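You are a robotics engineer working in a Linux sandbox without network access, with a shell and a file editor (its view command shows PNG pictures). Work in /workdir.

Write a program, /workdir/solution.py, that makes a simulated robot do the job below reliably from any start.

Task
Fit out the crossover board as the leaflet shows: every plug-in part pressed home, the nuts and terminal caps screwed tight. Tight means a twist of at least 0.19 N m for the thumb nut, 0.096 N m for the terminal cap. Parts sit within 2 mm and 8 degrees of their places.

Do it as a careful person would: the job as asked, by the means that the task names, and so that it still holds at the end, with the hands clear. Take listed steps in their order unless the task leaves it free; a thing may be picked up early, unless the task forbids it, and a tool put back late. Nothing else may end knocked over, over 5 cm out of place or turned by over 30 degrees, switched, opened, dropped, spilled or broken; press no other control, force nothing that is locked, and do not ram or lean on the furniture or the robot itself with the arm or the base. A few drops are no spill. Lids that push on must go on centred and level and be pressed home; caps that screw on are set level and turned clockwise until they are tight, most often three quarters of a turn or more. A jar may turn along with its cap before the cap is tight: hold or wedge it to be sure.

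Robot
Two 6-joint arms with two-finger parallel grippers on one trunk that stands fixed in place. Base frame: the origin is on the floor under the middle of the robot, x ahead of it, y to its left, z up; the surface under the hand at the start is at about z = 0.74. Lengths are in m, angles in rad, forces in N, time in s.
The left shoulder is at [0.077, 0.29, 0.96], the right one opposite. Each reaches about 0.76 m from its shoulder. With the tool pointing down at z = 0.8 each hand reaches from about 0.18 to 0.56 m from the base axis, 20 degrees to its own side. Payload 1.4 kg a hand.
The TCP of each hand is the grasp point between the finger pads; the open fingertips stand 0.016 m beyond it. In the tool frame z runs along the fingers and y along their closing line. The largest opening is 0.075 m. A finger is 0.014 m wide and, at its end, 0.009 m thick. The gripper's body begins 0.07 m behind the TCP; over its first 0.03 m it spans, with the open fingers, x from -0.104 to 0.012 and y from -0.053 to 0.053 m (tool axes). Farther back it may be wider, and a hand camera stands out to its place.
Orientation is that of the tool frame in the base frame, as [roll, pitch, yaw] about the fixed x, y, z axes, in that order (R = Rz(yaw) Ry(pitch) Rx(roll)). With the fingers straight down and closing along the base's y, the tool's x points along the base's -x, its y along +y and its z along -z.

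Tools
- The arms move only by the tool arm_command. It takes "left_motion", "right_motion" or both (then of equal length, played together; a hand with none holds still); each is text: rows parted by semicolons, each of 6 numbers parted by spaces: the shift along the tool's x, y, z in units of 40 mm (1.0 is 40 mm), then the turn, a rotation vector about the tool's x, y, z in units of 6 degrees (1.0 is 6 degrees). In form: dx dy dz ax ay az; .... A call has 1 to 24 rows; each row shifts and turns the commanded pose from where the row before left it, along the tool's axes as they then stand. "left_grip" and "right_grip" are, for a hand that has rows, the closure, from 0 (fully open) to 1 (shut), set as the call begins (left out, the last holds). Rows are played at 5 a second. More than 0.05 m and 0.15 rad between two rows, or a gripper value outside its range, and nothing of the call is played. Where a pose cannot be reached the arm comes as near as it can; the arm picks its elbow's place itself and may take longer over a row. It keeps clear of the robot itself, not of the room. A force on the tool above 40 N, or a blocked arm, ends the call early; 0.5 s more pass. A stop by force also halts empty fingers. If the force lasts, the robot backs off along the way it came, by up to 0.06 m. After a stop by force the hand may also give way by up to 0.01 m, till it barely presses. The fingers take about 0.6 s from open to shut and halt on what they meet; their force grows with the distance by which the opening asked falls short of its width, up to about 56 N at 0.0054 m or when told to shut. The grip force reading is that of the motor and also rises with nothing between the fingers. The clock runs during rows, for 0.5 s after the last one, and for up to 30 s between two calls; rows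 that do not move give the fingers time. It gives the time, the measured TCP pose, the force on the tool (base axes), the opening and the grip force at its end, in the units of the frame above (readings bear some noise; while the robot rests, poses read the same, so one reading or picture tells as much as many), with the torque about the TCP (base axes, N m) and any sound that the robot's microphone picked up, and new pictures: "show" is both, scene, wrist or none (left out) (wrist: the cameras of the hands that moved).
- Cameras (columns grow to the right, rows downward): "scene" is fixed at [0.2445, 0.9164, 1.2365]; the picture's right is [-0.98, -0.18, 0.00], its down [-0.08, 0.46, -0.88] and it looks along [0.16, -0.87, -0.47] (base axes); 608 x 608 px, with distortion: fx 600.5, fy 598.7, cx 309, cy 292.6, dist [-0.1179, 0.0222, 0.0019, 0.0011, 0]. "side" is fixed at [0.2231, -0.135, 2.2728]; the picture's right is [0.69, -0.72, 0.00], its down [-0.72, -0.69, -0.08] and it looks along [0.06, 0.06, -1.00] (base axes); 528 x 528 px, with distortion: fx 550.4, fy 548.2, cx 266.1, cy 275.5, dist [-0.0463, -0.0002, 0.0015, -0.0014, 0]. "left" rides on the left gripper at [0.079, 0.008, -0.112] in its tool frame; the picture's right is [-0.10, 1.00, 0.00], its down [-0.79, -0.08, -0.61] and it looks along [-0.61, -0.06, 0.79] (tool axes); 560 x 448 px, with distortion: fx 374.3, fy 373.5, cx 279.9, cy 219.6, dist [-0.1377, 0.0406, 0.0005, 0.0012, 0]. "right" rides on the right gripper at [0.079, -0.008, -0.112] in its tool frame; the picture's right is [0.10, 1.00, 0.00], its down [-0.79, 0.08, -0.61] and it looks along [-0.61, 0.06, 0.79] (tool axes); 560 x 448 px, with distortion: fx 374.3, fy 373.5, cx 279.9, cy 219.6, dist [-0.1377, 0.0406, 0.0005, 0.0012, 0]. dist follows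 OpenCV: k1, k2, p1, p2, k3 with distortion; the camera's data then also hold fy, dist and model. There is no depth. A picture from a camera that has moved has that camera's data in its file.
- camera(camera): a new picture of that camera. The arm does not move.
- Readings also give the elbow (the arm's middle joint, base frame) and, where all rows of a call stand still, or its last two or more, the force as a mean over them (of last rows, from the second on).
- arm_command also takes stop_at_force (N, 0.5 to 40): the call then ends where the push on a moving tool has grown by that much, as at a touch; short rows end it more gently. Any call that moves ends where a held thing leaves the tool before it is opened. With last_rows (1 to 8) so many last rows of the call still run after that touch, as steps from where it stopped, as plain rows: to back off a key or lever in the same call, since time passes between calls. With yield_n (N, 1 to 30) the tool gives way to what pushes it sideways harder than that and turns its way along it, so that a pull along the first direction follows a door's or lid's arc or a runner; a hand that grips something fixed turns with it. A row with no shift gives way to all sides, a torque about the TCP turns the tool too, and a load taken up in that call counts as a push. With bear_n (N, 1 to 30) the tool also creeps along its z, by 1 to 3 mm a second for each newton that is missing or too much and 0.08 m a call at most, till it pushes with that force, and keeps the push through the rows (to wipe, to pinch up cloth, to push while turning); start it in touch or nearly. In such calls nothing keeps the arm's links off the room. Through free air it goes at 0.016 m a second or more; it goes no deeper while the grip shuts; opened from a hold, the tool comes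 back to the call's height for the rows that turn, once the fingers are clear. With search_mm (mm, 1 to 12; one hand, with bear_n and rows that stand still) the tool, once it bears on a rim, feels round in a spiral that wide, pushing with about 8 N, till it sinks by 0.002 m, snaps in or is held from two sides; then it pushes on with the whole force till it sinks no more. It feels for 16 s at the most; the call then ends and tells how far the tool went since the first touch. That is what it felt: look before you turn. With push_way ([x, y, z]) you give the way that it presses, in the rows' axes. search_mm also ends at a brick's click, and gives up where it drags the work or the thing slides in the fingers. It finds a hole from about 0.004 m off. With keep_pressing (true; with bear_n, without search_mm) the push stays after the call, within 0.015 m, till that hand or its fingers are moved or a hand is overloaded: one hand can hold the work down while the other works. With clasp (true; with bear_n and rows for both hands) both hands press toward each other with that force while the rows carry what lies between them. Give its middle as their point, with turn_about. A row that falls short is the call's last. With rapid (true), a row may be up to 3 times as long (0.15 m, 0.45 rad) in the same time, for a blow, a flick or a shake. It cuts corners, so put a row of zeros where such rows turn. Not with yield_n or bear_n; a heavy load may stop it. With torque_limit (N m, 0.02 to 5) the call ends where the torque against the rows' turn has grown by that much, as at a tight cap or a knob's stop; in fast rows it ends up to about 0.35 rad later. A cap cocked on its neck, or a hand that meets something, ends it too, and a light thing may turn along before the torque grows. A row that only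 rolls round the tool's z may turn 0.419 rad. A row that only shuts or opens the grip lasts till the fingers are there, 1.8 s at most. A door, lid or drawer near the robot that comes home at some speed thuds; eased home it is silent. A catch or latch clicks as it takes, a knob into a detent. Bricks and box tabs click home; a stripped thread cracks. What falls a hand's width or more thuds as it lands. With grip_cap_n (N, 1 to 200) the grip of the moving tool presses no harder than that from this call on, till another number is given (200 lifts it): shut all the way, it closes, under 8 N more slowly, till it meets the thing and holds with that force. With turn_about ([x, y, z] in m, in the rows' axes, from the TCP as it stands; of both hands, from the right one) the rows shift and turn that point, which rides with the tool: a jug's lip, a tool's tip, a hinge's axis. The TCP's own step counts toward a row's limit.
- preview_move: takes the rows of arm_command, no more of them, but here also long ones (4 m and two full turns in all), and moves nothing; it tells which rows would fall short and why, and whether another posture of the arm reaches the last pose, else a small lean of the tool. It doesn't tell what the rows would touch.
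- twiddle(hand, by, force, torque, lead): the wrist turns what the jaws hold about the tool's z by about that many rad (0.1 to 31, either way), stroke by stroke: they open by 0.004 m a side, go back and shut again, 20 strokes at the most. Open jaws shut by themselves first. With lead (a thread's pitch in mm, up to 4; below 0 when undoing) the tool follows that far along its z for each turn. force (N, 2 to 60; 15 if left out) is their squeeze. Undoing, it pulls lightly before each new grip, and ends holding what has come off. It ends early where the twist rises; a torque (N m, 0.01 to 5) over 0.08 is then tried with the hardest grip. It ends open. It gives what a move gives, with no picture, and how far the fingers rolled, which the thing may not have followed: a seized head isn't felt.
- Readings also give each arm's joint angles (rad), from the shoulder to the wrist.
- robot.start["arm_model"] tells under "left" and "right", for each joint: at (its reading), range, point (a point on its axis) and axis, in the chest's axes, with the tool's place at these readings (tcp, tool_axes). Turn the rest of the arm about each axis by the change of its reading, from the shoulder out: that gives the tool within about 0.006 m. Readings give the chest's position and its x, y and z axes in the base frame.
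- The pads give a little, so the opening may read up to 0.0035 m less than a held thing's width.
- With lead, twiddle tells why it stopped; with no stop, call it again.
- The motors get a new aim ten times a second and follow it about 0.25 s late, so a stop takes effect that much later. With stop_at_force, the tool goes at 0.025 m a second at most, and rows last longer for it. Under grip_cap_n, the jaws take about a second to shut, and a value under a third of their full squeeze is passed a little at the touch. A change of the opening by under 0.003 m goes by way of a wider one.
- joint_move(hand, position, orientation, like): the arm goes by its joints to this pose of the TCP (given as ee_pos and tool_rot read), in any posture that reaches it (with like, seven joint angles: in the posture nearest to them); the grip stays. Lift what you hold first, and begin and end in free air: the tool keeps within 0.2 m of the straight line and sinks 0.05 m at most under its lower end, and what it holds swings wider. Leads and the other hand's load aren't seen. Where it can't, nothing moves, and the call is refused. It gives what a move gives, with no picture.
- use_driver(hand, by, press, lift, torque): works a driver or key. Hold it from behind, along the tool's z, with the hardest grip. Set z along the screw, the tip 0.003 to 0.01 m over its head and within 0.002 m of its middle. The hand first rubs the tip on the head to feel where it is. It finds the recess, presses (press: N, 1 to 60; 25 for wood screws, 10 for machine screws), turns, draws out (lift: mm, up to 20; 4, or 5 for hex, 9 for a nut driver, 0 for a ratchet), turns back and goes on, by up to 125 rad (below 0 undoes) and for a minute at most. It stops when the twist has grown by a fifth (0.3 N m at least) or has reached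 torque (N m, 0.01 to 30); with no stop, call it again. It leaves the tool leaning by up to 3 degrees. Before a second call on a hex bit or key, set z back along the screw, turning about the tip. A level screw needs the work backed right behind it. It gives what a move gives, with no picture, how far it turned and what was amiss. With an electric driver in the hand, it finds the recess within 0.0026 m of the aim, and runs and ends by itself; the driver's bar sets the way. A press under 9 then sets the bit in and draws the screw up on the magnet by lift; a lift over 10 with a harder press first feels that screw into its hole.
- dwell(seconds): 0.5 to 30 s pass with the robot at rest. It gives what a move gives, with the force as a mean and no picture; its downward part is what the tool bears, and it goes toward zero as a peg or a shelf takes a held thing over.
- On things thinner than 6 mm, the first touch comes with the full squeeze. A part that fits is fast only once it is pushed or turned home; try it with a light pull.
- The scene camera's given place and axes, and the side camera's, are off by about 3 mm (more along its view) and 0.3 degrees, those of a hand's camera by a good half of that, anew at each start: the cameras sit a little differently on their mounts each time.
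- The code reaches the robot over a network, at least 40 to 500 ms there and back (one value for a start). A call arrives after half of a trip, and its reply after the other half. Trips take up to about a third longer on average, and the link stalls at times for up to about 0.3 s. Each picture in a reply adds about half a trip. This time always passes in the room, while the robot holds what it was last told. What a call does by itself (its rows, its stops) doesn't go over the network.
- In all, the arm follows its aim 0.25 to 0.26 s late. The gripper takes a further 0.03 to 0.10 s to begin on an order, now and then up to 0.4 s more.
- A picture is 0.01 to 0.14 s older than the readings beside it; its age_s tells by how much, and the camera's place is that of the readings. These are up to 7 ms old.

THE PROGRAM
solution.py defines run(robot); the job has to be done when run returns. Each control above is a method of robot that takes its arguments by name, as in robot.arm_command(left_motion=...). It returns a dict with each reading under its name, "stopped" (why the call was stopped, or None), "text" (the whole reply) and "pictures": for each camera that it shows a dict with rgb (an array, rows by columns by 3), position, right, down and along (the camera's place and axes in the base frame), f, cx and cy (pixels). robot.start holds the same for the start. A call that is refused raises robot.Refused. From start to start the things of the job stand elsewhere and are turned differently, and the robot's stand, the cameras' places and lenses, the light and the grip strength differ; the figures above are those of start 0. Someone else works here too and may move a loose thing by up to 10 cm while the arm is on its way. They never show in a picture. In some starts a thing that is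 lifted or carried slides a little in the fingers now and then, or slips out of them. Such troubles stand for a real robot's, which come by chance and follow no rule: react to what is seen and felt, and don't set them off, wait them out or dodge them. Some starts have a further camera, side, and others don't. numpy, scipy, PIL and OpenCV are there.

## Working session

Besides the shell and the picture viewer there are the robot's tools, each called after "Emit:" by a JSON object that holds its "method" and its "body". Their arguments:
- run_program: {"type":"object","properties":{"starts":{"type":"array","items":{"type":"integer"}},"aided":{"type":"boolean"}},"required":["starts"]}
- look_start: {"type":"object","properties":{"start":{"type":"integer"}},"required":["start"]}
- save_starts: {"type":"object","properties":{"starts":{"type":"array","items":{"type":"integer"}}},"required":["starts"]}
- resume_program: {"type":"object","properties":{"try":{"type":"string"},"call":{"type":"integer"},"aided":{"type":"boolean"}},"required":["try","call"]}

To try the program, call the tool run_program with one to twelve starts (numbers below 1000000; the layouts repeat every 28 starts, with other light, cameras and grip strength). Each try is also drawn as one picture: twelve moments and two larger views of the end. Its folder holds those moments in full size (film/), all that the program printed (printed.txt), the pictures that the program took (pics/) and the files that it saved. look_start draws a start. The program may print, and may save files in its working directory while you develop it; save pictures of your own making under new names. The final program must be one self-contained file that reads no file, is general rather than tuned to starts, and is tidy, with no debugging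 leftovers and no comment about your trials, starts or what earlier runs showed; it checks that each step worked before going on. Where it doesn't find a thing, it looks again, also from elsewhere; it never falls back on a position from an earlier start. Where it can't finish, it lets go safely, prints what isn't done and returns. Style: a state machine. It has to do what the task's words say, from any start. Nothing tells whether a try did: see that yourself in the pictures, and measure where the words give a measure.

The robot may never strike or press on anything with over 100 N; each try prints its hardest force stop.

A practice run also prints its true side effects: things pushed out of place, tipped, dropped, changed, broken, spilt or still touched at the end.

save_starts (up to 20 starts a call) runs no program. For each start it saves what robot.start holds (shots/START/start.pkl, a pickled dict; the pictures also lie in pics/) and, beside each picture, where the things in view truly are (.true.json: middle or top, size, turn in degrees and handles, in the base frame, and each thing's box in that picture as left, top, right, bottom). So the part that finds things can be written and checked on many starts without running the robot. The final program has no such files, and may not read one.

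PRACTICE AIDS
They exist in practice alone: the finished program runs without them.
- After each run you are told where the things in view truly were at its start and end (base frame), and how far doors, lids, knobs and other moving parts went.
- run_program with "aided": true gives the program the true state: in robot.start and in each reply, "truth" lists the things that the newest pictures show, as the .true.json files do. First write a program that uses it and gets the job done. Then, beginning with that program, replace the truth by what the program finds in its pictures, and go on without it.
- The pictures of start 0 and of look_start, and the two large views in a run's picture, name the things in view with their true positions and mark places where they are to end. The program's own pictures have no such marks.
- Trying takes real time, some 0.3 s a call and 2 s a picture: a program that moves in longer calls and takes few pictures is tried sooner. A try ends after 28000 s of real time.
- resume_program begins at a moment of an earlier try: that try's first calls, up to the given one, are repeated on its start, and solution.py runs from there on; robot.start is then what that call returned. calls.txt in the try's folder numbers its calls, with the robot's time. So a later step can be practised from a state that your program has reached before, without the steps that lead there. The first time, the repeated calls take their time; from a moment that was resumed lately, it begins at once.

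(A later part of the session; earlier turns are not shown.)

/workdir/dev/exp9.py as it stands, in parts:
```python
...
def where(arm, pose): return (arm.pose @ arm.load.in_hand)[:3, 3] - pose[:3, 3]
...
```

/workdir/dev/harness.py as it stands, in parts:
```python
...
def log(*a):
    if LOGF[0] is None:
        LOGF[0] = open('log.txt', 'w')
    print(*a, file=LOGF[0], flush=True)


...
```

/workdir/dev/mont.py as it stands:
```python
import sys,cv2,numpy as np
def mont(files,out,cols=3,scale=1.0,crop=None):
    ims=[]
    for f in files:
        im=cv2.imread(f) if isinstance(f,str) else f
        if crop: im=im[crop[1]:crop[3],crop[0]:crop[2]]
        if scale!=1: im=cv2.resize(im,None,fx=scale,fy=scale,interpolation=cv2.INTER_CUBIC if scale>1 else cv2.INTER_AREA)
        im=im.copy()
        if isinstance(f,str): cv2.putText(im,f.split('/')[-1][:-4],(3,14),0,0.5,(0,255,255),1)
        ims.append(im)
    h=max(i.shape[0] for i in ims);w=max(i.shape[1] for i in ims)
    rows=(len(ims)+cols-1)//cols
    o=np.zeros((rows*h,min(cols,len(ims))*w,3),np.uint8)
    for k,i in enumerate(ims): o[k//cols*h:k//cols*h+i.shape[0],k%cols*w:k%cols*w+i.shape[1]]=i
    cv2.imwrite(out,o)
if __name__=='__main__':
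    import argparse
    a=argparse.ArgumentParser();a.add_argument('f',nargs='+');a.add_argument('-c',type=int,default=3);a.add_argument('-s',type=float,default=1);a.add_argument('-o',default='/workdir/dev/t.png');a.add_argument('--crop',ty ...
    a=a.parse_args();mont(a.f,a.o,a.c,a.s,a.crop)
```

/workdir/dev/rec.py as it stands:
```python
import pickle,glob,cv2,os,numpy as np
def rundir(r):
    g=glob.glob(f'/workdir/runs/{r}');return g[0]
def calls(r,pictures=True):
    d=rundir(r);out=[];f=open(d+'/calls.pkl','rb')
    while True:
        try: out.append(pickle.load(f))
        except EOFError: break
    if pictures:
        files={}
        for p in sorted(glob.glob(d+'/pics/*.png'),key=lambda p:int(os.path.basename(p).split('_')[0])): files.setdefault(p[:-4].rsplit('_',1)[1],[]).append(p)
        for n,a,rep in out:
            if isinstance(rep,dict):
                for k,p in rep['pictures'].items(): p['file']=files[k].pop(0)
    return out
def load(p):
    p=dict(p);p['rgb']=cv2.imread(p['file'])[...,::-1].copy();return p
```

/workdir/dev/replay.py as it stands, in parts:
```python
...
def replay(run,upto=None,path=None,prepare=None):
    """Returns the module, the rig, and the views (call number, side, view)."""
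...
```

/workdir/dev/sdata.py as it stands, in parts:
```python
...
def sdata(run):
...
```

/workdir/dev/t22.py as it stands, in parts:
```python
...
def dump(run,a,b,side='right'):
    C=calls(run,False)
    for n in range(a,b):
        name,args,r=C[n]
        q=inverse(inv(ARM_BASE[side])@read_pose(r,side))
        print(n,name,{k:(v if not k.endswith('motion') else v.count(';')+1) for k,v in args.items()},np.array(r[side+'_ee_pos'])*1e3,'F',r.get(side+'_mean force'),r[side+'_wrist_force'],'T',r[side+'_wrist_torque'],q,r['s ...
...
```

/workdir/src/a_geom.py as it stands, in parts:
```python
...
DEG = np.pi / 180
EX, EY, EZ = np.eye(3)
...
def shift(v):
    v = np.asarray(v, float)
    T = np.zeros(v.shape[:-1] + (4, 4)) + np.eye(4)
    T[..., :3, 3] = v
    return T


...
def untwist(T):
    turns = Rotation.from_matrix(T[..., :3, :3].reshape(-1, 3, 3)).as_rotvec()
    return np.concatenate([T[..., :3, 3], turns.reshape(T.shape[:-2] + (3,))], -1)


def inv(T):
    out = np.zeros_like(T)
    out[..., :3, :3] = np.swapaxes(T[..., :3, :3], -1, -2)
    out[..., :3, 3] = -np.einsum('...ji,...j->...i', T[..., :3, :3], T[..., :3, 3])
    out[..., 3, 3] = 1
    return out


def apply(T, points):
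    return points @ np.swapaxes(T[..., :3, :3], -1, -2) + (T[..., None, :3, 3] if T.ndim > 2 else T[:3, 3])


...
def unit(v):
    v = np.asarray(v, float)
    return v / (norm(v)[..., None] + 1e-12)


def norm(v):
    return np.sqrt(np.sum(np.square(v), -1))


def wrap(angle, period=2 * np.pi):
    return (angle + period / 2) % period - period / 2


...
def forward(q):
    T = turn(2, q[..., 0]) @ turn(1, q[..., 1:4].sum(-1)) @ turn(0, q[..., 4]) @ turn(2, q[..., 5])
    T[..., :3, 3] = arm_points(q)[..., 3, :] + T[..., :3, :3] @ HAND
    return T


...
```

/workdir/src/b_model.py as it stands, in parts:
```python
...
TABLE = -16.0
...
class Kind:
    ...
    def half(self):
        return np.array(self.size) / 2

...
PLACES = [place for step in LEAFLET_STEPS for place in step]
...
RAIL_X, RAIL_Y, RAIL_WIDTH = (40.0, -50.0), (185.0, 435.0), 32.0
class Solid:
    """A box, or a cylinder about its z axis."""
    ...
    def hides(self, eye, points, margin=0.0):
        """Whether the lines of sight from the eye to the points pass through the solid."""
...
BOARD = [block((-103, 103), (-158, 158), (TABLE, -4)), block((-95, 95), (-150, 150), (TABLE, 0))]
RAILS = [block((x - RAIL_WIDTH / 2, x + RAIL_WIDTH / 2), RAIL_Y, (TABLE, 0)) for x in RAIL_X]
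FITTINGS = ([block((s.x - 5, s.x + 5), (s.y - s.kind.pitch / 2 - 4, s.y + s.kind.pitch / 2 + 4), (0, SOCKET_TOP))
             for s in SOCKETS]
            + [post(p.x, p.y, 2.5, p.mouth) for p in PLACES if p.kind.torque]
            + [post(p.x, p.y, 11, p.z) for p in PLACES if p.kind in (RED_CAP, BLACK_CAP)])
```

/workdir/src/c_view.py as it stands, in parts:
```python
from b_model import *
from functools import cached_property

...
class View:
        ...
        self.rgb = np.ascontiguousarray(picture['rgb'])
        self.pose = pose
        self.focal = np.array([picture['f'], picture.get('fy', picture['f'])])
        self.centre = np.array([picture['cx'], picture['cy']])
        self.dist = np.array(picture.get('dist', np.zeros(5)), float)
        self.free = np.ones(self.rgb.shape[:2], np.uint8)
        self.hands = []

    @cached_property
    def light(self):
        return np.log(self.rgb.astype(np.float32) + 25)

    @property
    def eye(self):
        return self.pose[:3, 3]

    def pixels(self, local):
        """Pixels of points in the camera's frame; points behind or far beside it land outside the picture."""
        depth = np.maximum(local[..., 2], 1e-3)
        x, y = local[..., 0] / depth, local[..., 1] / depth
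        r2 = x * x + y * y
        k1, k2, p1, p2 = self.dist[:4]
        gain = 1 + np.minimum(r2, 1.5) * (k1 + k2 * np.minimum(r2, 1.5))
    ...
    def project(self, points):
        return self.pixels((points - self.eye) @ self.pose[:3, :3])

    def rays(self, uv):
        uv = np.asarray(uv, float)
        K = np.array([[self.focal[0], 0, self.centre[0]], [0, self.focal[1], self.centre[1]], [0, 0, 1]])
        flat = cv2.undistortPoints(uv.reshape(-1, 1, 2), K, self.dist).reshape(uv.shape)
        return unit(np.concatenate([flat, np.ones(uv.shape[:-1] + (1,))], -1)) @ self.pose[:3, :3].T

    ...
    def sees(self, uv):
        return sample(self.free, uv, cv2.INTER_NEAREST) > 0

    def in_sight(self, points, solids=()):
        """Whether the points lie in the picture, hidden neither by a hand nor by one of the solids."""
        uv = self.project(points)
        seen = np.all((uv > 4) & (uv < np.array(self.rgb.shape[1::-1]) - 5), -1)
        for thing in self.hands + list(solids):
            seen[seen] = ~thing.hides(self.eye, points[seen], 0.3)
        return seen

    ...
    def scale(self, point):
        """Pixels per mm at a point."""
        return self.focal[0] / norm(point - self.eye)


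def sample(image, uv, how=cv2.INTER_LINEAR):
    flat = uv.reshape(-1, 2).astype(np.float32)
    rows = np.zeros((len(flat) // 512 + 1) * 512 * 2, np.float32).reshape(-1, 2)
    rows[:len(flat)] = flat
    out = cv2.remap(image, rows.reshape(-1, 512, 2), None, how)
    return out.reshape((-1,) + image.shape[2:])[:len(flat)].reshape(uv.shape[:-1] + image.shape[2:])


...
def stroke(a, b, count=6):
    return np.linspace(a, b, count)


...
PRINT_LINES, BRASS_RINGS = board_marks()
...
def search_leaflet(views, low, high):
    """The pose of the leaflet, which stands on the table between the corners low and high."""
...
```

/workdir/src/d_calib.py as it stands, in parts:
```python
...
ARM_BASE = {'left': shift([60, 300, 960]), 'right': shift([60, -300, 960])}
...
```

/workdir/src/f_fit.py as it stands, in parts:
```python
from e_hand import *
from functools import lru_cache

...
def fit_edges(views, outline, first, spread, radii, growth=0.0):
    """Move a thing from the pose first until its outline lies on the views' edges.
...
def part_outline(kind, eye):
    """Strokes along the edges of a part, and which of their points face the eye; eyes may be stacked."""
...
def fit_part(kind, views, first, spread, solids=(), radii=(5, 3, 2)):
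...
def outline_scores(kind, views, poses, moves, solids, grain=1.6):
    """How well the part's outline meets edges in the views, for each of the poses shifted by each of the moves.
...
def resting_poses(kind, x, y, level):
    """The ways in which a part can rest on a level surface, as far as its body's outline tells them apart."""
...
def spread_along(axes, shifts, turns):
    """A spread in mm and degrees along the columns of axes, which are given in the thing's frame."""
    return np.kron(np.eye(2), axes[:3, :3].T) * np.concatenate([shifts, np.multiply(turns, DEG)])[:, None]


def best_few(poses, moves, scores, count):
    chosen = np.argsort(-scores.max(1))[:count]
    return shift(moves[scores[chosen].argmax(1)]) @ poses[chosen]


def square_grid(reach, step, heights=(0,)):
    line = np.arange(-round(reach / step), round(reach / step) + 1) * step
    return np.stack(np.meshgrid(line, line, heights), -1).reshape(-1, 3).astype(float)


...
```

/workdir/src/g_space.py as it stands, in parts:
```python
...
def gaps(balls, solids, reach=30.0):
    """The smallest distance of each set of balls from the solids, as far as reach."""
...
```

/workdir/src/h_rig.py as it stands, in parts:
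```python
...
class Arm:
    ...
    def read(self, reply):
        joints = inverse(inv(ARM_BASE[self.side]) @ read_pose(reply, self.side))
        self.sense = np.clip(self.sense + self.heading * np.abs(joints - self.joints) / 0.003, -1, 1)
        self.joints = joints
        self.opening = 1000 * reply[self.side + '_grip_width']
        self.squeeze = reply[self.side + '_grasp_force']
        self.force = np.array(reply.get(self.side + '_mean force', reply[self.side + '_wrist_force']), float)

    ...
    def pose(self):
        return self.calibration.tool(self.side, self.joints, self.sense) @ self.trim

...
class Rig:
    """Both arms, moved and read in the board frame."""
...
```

View /workdir/dev/t.png

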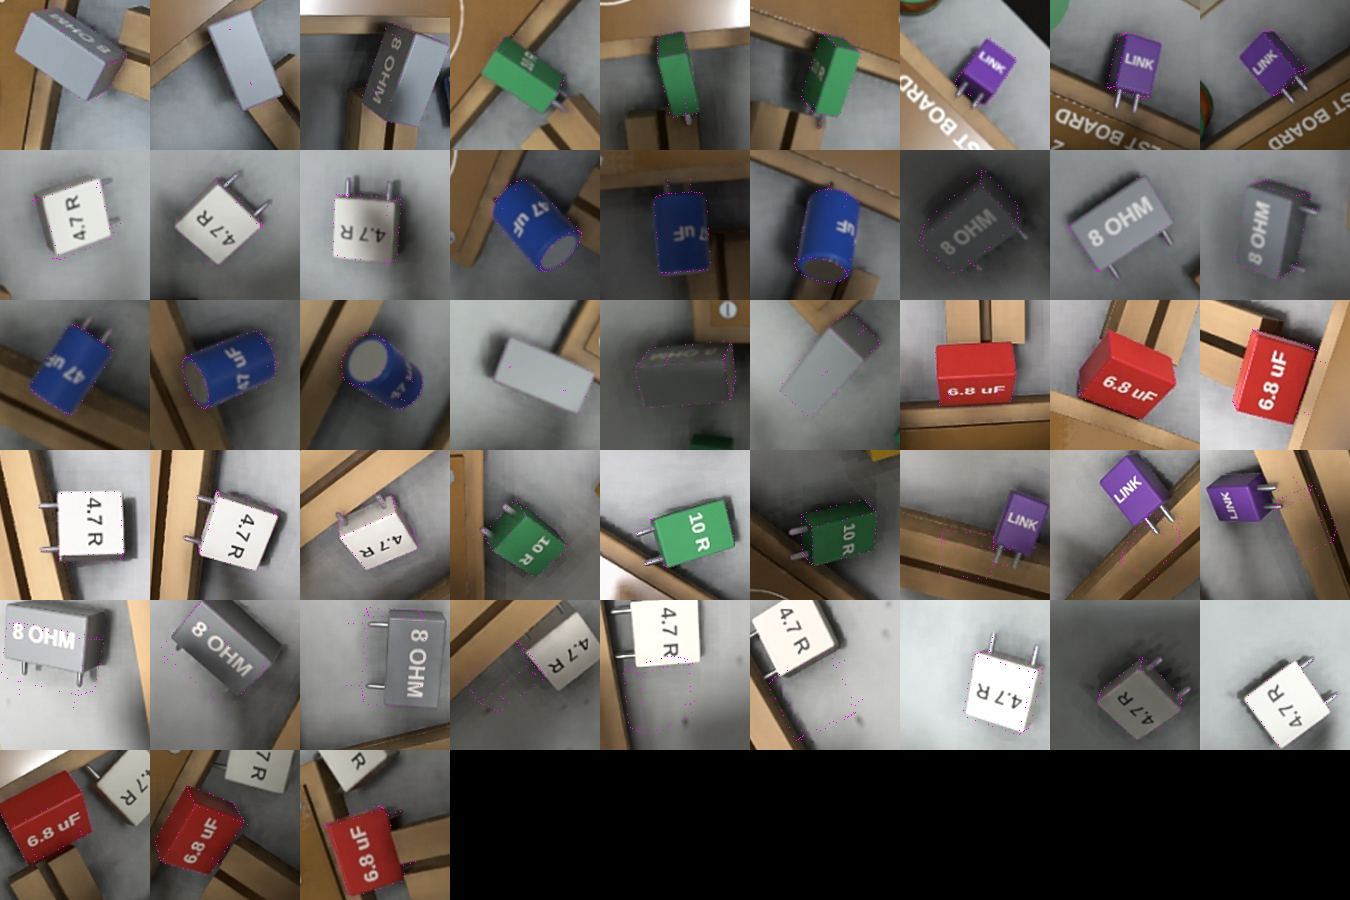

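```bash
cd /workdir/dev; cat > t36.py <<'E'
from sdata import *
runs=sorted(os.path.basename(p) for p in glob.glob('/workdir/runs/01[56]_*'))
ims=[]
def rail_strokes():
    S=[]
    ys=np.linspace(*RAIL_Y,13)
    for x in RAIL_X:
        for dx in (-16,-3,3,16): S+=[stroke([x+dx,a+1,0],[x+dx,b-1,0]) for a,b in zip(ys,ys[1:])]
        for y in RAIL_Y: S+=[stroke([x+s*4,y,0],[x+s*15,y,0]) for s in(-1,1)]
    return np.array(S)
S=rail_strokes()
for r in runs:
    views,close,truth,back,base=sdata(r)
    for v in [v for _,vs in close for v in vs]:
        seen=v.sees(v.project(S))
        if seen.all(1).sum()<30 or v.sees(v.project(PRINT_LINES[:,2])).sum()>=14: continue
        c=S[seen].mean(0)
        p,s,I=fit_edges([v],lambda view,pose:(S-c,seen),shift(c),np.diag([3,3,3,.01,.01,.01]),(8,5,3,2))
        print(r[4:],c.round(),seen.all(1).sum(),round(s,2),p[:3,3]-c,untwist(p)[3:]/DEG)
        if len(ims)<6:
            im=v.rgb[...,::-1].copy()
            for q in v.project(apply(p,(S-c)[seen])): cv2.circle(im,tuple(q.round().astype(int)),0,(255,0,255),-1)
            ims.append(im)
mont(ims,'t.png',3,0.9)
E
python t36.py
```

```text
start0 [-27. 244.   0.] 39 0.67 [ 0.44 -0.21 -0.4 ] [-0.27 -0.28 -0.08]
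start13 [ -4. 255.   0.] 36 0.63 [ 0.74  0.47 -0.44] [ 0.26 -0.47  0.13]
start13 [  8. 296.   0.] 40 0.66 [-0.22  1.29 -0.38] [-0.01  0.05  0.14]
start1 [ 39. 257.   0.] 30 0.55 [-0.5   0.53 -1.89] [ 0.04 -0.1  -0.06]
start1 [ -7. 381.   0.] 38 0.62 [-0.41  2.07  0.22] [ 0.54 -0.2  -0.06]
start1 [-39. 325.   0.] 56 0.66 [-0.88  1.93 -0.9 ] [ 0.47 -0.14  0.08]
start1 [-22. 376.   0.] 44 0.63 [-0.83  0.66  0.57] [ 0.28 -0.11 -0.05]
start20 [ 13. 294.   0.] 66 0.64 [ 0.21 -0.21 -1.43] [ 0.06 -0.   -0.08]
start20 [ -6. 243.   0.] 36 0.58 [-0.02  0.27  0.02] [-0.1  -0.14  0.1 ]
start24 [-20. 318.   0.] 57 0.68 [ 0.32 -0.    0.2 ] [ 0.14 -0.2  -0.09]
start24 [-12. 331.   0.] 46 0.59 [-0.39  0.    0.13] [-0.22 -0.03  0.01]
start24 [-16. 350.   0.] 46 0.7 [-0.91  2.01 -1.03] [-0.13 -0.05 -0.14]
start24 [ 15. 337.   0.] 31 0.64 [ 0.49  0.88 -0.46] [-0.03  0.16 -0.09]
start24 [ -5. 381.   0.] 31 0.71 [ 0.01  1.43 -0.62] [-0.08  0.22  0.05]
start27 [ 14. 330.   0.] 66 0.71 [-1.7  -0.58  0.57] [-0.13  0.36 -0.26]
start27 [ -6. 347.   0.] 50 0.68 [0.66 0.47 0.7 ] [ 0.01 -0.46 -0.04]
start27 [-19. 346.   0.] 41 0.6 [0.7  0.23 0.85] [-0.28 -0.68  0.11]
start27 [  5. 354.   0.] 33 0.58 [-0.68  1.1   0.94] [-0.96  0.29 -0.3 ]
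start27 [  4. 379.   0.] 33 0.58 [-0.46  0.93 -0.39] [0.24 0.14 0.12]
start27 [ 13. 370.   0.] 47 0.69 [ 0.23  0.85 -0.73] [0.08 0.05 0.04]
start51 [-19. 384.   0.] 34 0.66 [-1.25  1.73 -0.43] [-0.11 -0.02  0.08]
start51 [ -8. 310.   0.] 70 0.64 [-0.98  1.4  -0.05] [ 0.16  0.26 -0.09]
start51 [-12. 334.   0.] 69 0.64 [-0.85  3.23 -0.68] [ 0.14 -0.28  0.05]
```

View /workdir/dev/t.png

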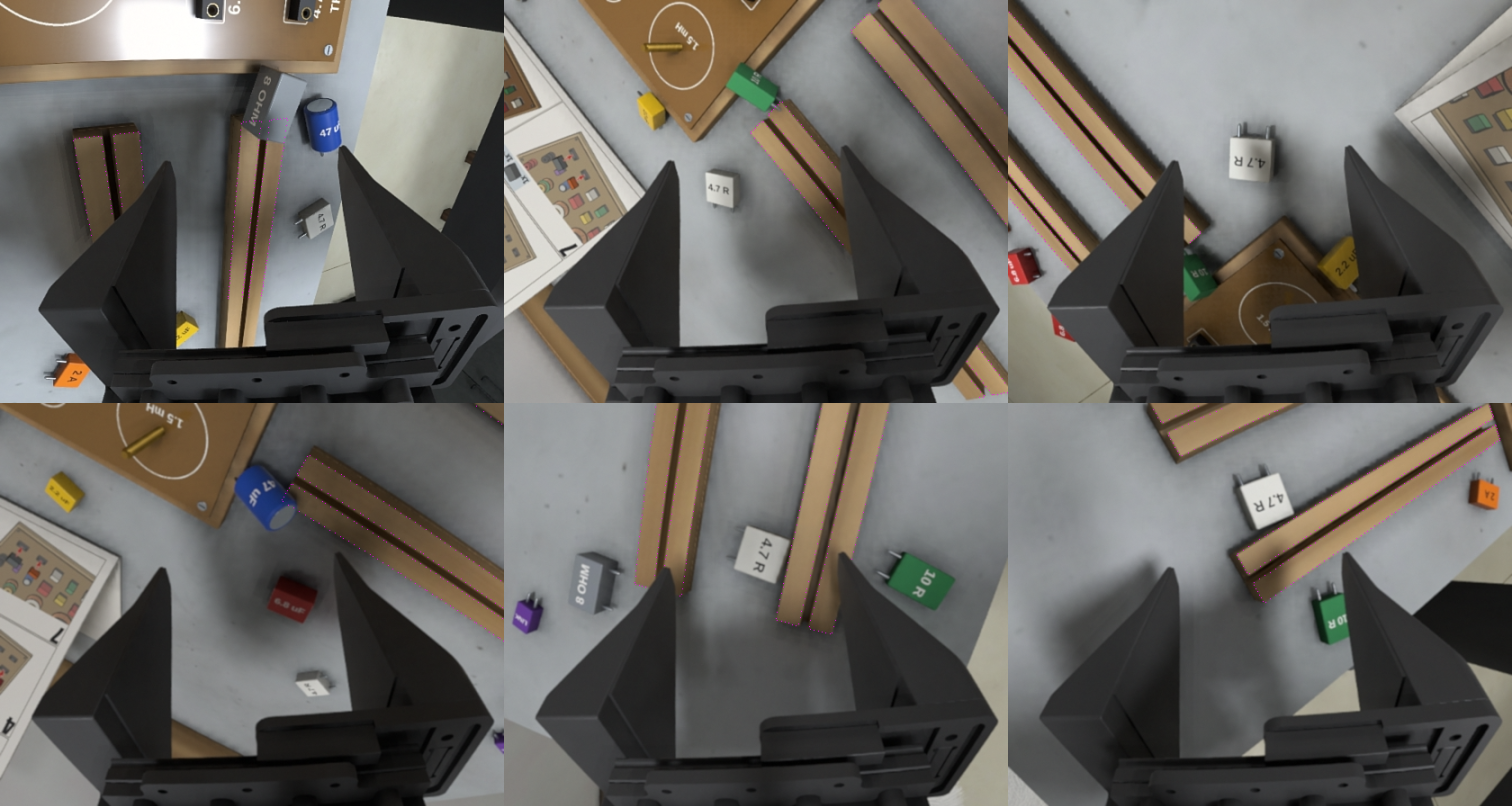

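```bash
cd /workdir; python - <<'E'
p='src/c_view.py'; s=open(p).read()
s=s.replace('from functools import cached_property','from functools import lru_cache')
s=s.replace('''    @cached_property
    def light''','''    @property
    @lru_cache(5)
    def light''')
open(p,'w').write(s)
E
cat > src/f_paint.py <<'E'
from f_fit import *


# ------------------------------------------------- telling things by their colour

HUES = {'red': (1, 9, 0.4), 'orange': (21.5, 4.5, 0.55), 'brass': (39.5, 4, 0.5), 'yellow': (47, 5, 0.6),
        'green': (139, 20, 0.3), 'blue': (225, 12, 0.42), 'purple': (268, 16, 0.3)}
COLOURS = list(HUES) + ['white', 'grey', 'black']


def ramp(value, low, high):
    return np.clip((value - low) / (high - low), 0, 1)


@lru_cache(5)
def tones(view):
    """Pictures of hue, saturation and value (the table's is one), of neutrality, of detail and of the light around."""
    pixels = view.rgb[::5, ::5][view.free[::5, ::5] > 0].astype(np.float32)
    plain = pixels[(np.ptp(pixels, axis=1) < 0.2 * pixels.max(1)) & (pixels.max(1) > 80) & (pixels.max(1) < 252)]
    table = np.median(plain, 0) if len(plain) > 300 else np.float32([170] * 3)
    hsv = cv2.cvtColor(cv2.GaussianBlur(view.rgb.astype(np.float32), (0, 0), 0.7) / table, cv2.COLOR_RGB2HSV)
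    neutral = ramp(hsv[..., 1] * np.minimum(hsv[..., 2] / 0.4, 1), 0.24, 0.14)
    fine = np.log(hsv[..., 2] + 0.1)
    detail = np.abs(fine - cv2.GaussianBlur(fine, (0, 0), 2)) * cv2.erode(neutral * view.free, np.ones((5, 5)))
    around = np.where((view.free > 0) & (neutral > 0.5), 100 * hsv[..., 2], 95)[::4, ::4].clip(65, 255).astype(np.uint8)
    return hsv, neutral, cv2.GaussianBlur(detail, (0, 0), 2), cv2.medianBlur(around, 25)


def paint(view, points):
    """How much each of the points looks like each of the colours."""
    hsv, neutral, detail, around = tones(view)
    uv = view.project(points)
    hue, strength, value = np.moveaxis(sample(hsv, uv, cv2.INTER_NEAREST), -1, 0)
    relative = 100 * value / np.maximum(sample(around, uv / 4), 1)
    neutral, detail = sample(neutral, uv), sample(detail, uv)
    shares = [ramp(np.abs(wrap(hue - middle, 360)), 1.4 * width, 0.7 * width) * ramp(strength, least - 0.12, least)
              * ramp(value, 0.12, 0.25) for middle, width, least in HUES.values()]
    shares += [neutral * ramp(relative, 1.05, 1.22), neutral * ramp(detail, 0.008, 0.025) * ramp(value, 0.3, 0.5),
               neutral * ramp(value, 0.65, 0.5) * ramp(relative, 0.8, 0.6)]
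    return np.stack(shares, -1)


def colour_maps(views, grid, solids):
    """The share of each colour at each point of the grid, over the views that see it, and their weight."""
    total, weights = np.zeros(grid.shape[:-1] + (len(COLOURS),), np.float32), np.zeros(grid.shape[:-1], np.float32)
    for view in views:
        way = view.eye - grid
        weight = ramp(way[..., 2] / norm(way), 0.55, 0.8) * ramp(norm(way), 520, 300) * view.sees(view.project(grid))
        for solid in solids:
            weight[weight > 0] *= ~solid.hides(view.eye, grid[weight > 0])
        seen = weight > 0
        if seen.any():
            total[seen] += weight[seen, None] * paint(view, grid[seen])
            weights += weight
    return total / (weights[..., None] + 0.1), weights


def colour_spots(share, grid, radius, least):
    """The middles of the patches of one colour that are about as large as the radius, the clearest first."""
    step = grid[1, 0, 0] - grid[0, 0, 0]
    blurred, spots = cv2.GaussianBlur(share, (0, 0), 0.5 * radius / step), []
    while blurred.max() > least and len(spots) < 8:
        spots.append(grid.reshape(-1, 3)[np.argmax(blurred)])
        blurred[norm(grid - spots[-1]) < 1.7 * radius] = 0
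    return spots


def likeness(kind, pose, views, solids=()):
    """How much more of the part's colour there is on its body than around it."""
    corners = part_outline(kind, np.zeros(3))[0][:, 2]
    inside, outside = [], []
    for view in views:
        uv = view.project(apply(pose, corners))
        if np.any(uv < -900):
            continue
        hull, middle = cv2.convexHull(uv.astype(np.float32))[:, 0], uv.mean(0)
        rim = (hull + np.linspace(0, 0.75, 4)[:, None, None] * (np.roll(hull, 1, 0) - hull)).reshape(-1, 2) - middle
        rings = ([0.3 * rim, 0.55 * rim, 0.8 * rim], [rim + 4 * view.scale(pose[:3, 3]) * unit(rim)])
        for shares, ring in zip((inside, outside), rings):
            points = view.eye + view.rays(middle + np.vstack(ring)) * (norm(view.eye - pose[:3, 3]) - 5)
            points = points[view.in_sight(points, solids)]
            shares += list(paint(view, points)[:, COLOURS.index(kind.colour)])
    return np.sum(inside) / (len(inside) + 10) - 0.7 * np.sum(outside) / (len(outside) + 10)
E
cd dev; cat > t37.py <<'E'
from sdata import *
runs=sorted(os.path.basename(p) for p in glob.glob('/workdir/runs/01[56]_*'))
ALL=list(dict.fromkeys(p.kind for p in PLACES));out={}
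for r in runs:
    views,close,truth,back,base=sdata(r);t=time.time()
    if r.endswith('51'): views=views[1:]
    sheet=search_leaflet(views[::2],(80,-280),(310,280));back=Solid(sheet@shift([57,0,140]),[62,216,165]);t=time.time()
    grid=np.stack(np.meshgrid(np.arange(-146,290,3.),np.arange(-560,580,3.),[-5.],indexing='ij'),-1)[:,:,0]
    M,W=colour_maps(views,grid,[back])
    M*=(gaps(np.concatenate([grid,0*grid[...,:1]],-1)[...,None,:],[back],20)>12)[...,None]
    M*=(gaps(np.concatenate([grid+[0,0,9],0*grid[...,:1]],-1)[...,None,:],FITTINGS,20)>4)[...,None]
    res=[]
    for kind in ALL:
        for spot in colour_spots(M[...,COLOURS.index(kind.colour)],grid,kind.half[1:].mean() if kind.pitch else kind.half[0],0.3):
            ring=spot+norm(kind.half)*np.array([EX,EY,-EX,-EY])
            q=[v.sees(v.project(ring)).mean()**2*v.scale(spot)*unit(v.eye-spot)[2]**2 for v in views];vs=[views[k] for k in np.argsort(q)[::-1][:2] if q[k]>0.2]
            fits=[]
            for v in vs:
                poses=np.concatenate([resting_poses(kind,*spot[:2],l) for l in (TABLE,0) if l<0 or gaps(np.array([[*spot[:2],0,5]]),BOARD+RAILS)<0]);moves=square_grid(9,1.5)
                g=best_few(poses,moves,outline_scores(kind,[v],poses,moves,BOARD+RAILS),2)
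                p,s,_=max([fit_part(kind,[v],p,spread_along(inv(p),[5,5,2],[1,1,8]),BOARD+RAILS,(4,2)) for p in g],key=lambda f:f[1])
                fits.append((s,likeness(kind,p,[v],BOARD+RAILS),p))
            if fits:
                d=[norm((c-spot)[:2]) for k,c,_ in truth];k=int(np.argmin(d))
                res.append((kind.name,spot,np.mean([f[0] for f in fits]),np.mean([f[1] for f in fits]),truth[k][0].name if d[k]<24 else '-',fits))
    print(r,len(res),round(time.time()-t,1));out[r]=res
pickle.dump(out,open('/tmp/t37.pkl','wb'))
E
python t37.py; python - <<'E'
import pickle,numpy as np
out=pickle.load(open('/tmp/t37.pkl','rb'))
R=[x for r in out.values() for x in r]
for name in dict.fromkeys(x[0] for x in R):
    f=lambda L:' '.join(f'{x[2]*100:.0f}/{x[3]*100:.0f}' for x in L)
    T=sorted([x for x in R if x[0]==name and x[4]==name],key=lambda x:x[2]+x[3]);F=sorted([x for x in R if x[0]==name and x[4]!=name],key=lambda x:-x[2]-x[3])
    print(name,len(T),len(F),'true worst',f(T[:4]),'best',f(T[-1:]),'| false',' '.join(f([x])+x[4][:3] for x in F[:(16 if 'terminal' in name else 5)]))
E
```

```text
015_start0 63 12.8
015_start13 61 10.3
016_start1 60 11.8
016_start10 59 11.0
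016_start17 60 11.4
016_start20 53 9.0
016_start24 61 11.1
016_start27 56 10.2
016_start4 56 10.3
016_start51 61 10.8
large coil 9 14 true worst 54/37 87/32 81/52 78/74 best 85/88 | false 44/27- 31/32loa 39/22- 40/19- 46/12loa
medium coil 9 61 true worst 55/60 57/79 51/85 64/80 best 72/86 | false 63/82- 46/43cem 36/49cem 39/43- 47/35cem
small coil 9 11 true worst 78/79 80/77 84/74 83/78 best 81/90 | false 80/89- 53/69pow 51/68pow 53/65pow 52/64pow
thumb nut 26 2 true worst 67/48 71/46 73/46 71/49 best 82/90 | false 77/94- 75/94-
red terminal cap 0 80 true worst  best  | false 82/89- 84/84- 87/76- 80/83- 84/77- 85/76- 80/78- 78/77- 79/75- 78/73- 74/76- 55/58fil 50/62fil 51/60fil 54/57fil 48/62fil
black terminal cap 0 80 true worst  best  | false 86/77- 85/71- 82/73- 84/67- 80/68- 85/62- 81/63- 80/63- 79/58- 75/33- 36/61- 25/63- 34/54- 27/56lar 26/57- 30/51-
film capacitor 22 14 true worst 46/60 52/61 64/79 79/66 best 84/85 | false 53/70- 54/67- 51/67- 52/65- 42/71-
box capacitor 9 2 true worst 68/47 51/71 61/75 74/94 best 84/93 | false 59/91- 75/72-
can capacitor 10 3 true worst 44/41 47/46 56/66 43/92 best 74/91 | false 76/85- 67/81- 53/25-
link plug 14 2 true worst 60/60 52/83 64/74 57/85 best 81/88 | false 65/79- 58/76-
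cement resistor 18 61 true worst 53/58 70/51 76/47 71/53 best 81/86 | false 77/81- 47/68- 54/60med 57/53med 48/61med
power resistor 13 19 true worst 60/47 47/61 57/77 59/75 best 79/86 | false 80/81- 71/82- 57/89- 48/81- 61/65sma
tweeter fuse 10 12 true worst 83/41 72/67 61/86 68/86 best 80/94 | false 49/45lar 48/45med 43/48- 45/45lar 41/29-
load plug 14 66 true worst 45/22 45/32 50/29 43/36 best 75/63 | false 57/67cem 53/64cem 49/67cem 52/56cem 61/45cem/workdir/src/f_fit.py:92: RuntimeWarning: divide by zero encountered in divide
  angle = np.arctan2(eye[..., 1], eye[..., 0])[..., None] + np.arccos(np.minimum(radius / distance, 1)) * [1, 1, -1, -1]
```

```bash
cd /workdir/dev; cat > t38.py <<'E'
from replay import *
import numpy as np
np.set_printoptions(precision=3,suppress=True,linewidth=200)
rows=[]
def prep(S,R):
    call=S.Rig.call
    def call2(self,tool,**a):
        r=call(self,tool,**a);arm=self.arms[1]
        if 'right_wrist_torque' in r:
            q=arm.joints;P=S.ARM_BASE['right']@S.forward(q+1e-5*np.vstack([np.zeros(6),np.eye(6)]))
            J=np.array([np.r_[(p[:3,3]-P[0][:3,3])/1e3,S.Rotation.from_matrix(p[:3,:3]@P[0][:3,:3].T).as_rotvec()] for p in P[1:]])/1e-5
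            rows.append((R.n,arm.aim-q,J@np.r_[r['right_wrist_force'],r['right_wrist_torque']],P[0][2,2],r['stopped']))
        return r
    S.Rig.call=call2
S,m,views=replay('014_start14',prepare=prep)
for n,lag,tau,zz,st in rows:
    if 72<=n<=85 or 118<=n<=131: print(n,round(zz,2),(lag*S.STIFFNESS).round(2),tau.round(2),bool(st))
L=np.array([r[1] for r in rows if 20<r[0]<72]);T=np.array([r[2] for r in rows if 20<r[0]<72])
for j in range(6): c=np.polyfit(L[:,j],T[:,j],1);print(j,c,np.std(T[:,j]-np.polyval(c,L[:,j])))
E
python t38.py
```

```text
72 -0.99 [-12.4    2.13  -4.41   0.07   1.16  32.53] [-0.23 -0.01  0.49  0.38  0.    0.17] True
73 -0.99 [ 0.09  0.01 -0.04 -0.    0.01  0.02] [-0.05 -0.11 -0.22 -0.18 -0.02  0.02] False
74 -0.99 [ 0.02  0.08 -0.15  0.01 -0.    0.12] [-0.12 -0.27 -0.23 -0.12  0.04 -0.  ] False
75 -0.99 [-0.03 -0.1   0.16 -0.01 -0.    0.15] [ 0.33 -0.74 -0.99 -0.5  -0.08 -0.06] False
76 -0.99 [-0.13  0.15 -0.24  0.04 -0.01  0.18] [ 0.13 -0.69 -1.14 -0.5   0.04 -0.11] False
77 -0.99 [-0.31  0.    0.    0.01 -0.    0.22] [-0.09 -0.17 -0.67 -0.37  0.13 -0.15] False
78 -0.99 [-0.23  0.01 -0.02  0.   -0.    0.31] [ 0.5  -0.67 -0.85 -0.27 -0.08 -0.11] False
79 -0.99 [-0.3  -0.02 -0.    0.01  0.01  0.31] [-0.09  0.09  0.22  0.34  0.16 -0.06] False
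80 -0.99 [-0.53 -0.08  0.19  0.01 -0.01  0.37] [ 0.29 -0.09 -0.54 -0.16  0.09 -0.11] False
81 -0.99 [-0.57  0.04 -0.05  0.05  0.02  0.34] [ 0.21  0.06 -0.3  -0.08  0.13 -0.11] False
82 -0.99 [-0.77 -0.02  0.06  0.07  0.01  0.4 ] [ 0.82 -0.06 -0.37 -0.04 -0.12 -0.14] False
83 -0.99 [-0.9   0.02  0.09  0.08  0.02  0.37] [ 0.71  0.32  0.11  0.1  -0.09 -0.15] False
84 -0.99 [-1.01  0.04  0.08  0.14  0.1   0.45] [ 1.52  0.03 -0.15  0.13 -0.35 -0.19] False
85 -0.99 [-0.18 -0.07  0.14  0.01  0.01  0.02] [ 0.47 -0.22 -0.44 -0.04 -0.1   0.04] False
118 -1.0 [-16.15  -6.95  11.84  -0.69  -0.11  20.03] [ 0.19 -0.96 -1.02 -0.38 -0.05  0.14] True
119 -1.0 [-0.08 -0.06  0.06 -0.01  0.02  0.02] [ 0.03 -0.47 -0.43 -0.18 -0.03  0.02] False
120 -1.0 [ 0.05  0.02 -0.04  0.   -0.    0.1 ] [ 0.03 -0.27 -0.36 -0.24  0.03 -0.06] False
121 -1.0 [-0.18  0.02 -0.02  0.   -0.    0.19] [ 0.03 -0.23 -0.12 -0.04  0.08 -0.13] False
122 -1.0 [-0.14  0.   -0.    0.   -0.    0.19] [-0.16 -0.22 -0.33 -0.19  0.18 -0.15] False
123 -1.0 [-0.25 -0.02  0.04  0.   -0.    0.23] [ 0.11 -0.16 -0.57 -0.42  0.02 -0.12] False
124 -1.0 [-0.28  0.02 -0.02  0.   -0.    0.3 ] [-0.08 -0.38 -0.81 -0.49  0.18 -0.21] False
125 -1.0 [-0.38  0.03 -0.08  0.03 -0.02  0.33] [ 0.15 -0.16 -0.39 -0.24  0.05 -0.18] False
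126 -1.0 [-0.42  0.03  0.01  0.02 -0.02  0.32] [ 0.13 -0.17 -0.28 -0.11 -0.   -0.2 ] False
127 -1.0 [-0.46 -0.08  0.07  0.02 -0.01  0.38] [ 0.01 -0.67 -1.22 -0.66  0.07 -0.22] False
128 -1.0 [-0.39  0.13 -0.12  0.05  0.02  0.41] [ 0.23 -0.14 -0.29 -0.13 -0.06 -0.18] False
129 -1.0 [-0.45  0.01  0.08  0.05  0.01  0.39] [ 0.42 -0.1  -0.37 -0.22 -0.23 -0.19] False
130 -1.0 [-0.77  0.15 -0.15  0.08  0.02  0.78] [ 0.42 -0.51 -0.73 -0.27 -0.02 -0.62] False
131 -1.0 [-0.13  0.07 -0.13  0.03  0.    0.05] [ 0.26 -0.22  0.05  0.18 -0.1   0.1 ] False
0 [2.33 0.08] 0.205382425395191
1 [-16.49  -0.13] 0.4676259273302617
2 [-17.22  -0.03] 0.6216805951694093
3 [12.68 -0.06] 0.40978487282078163
4 [-1.54 -0.03] 0.09170395803655748
5 [-2.81 -0.01] 0.07098614922223521
```

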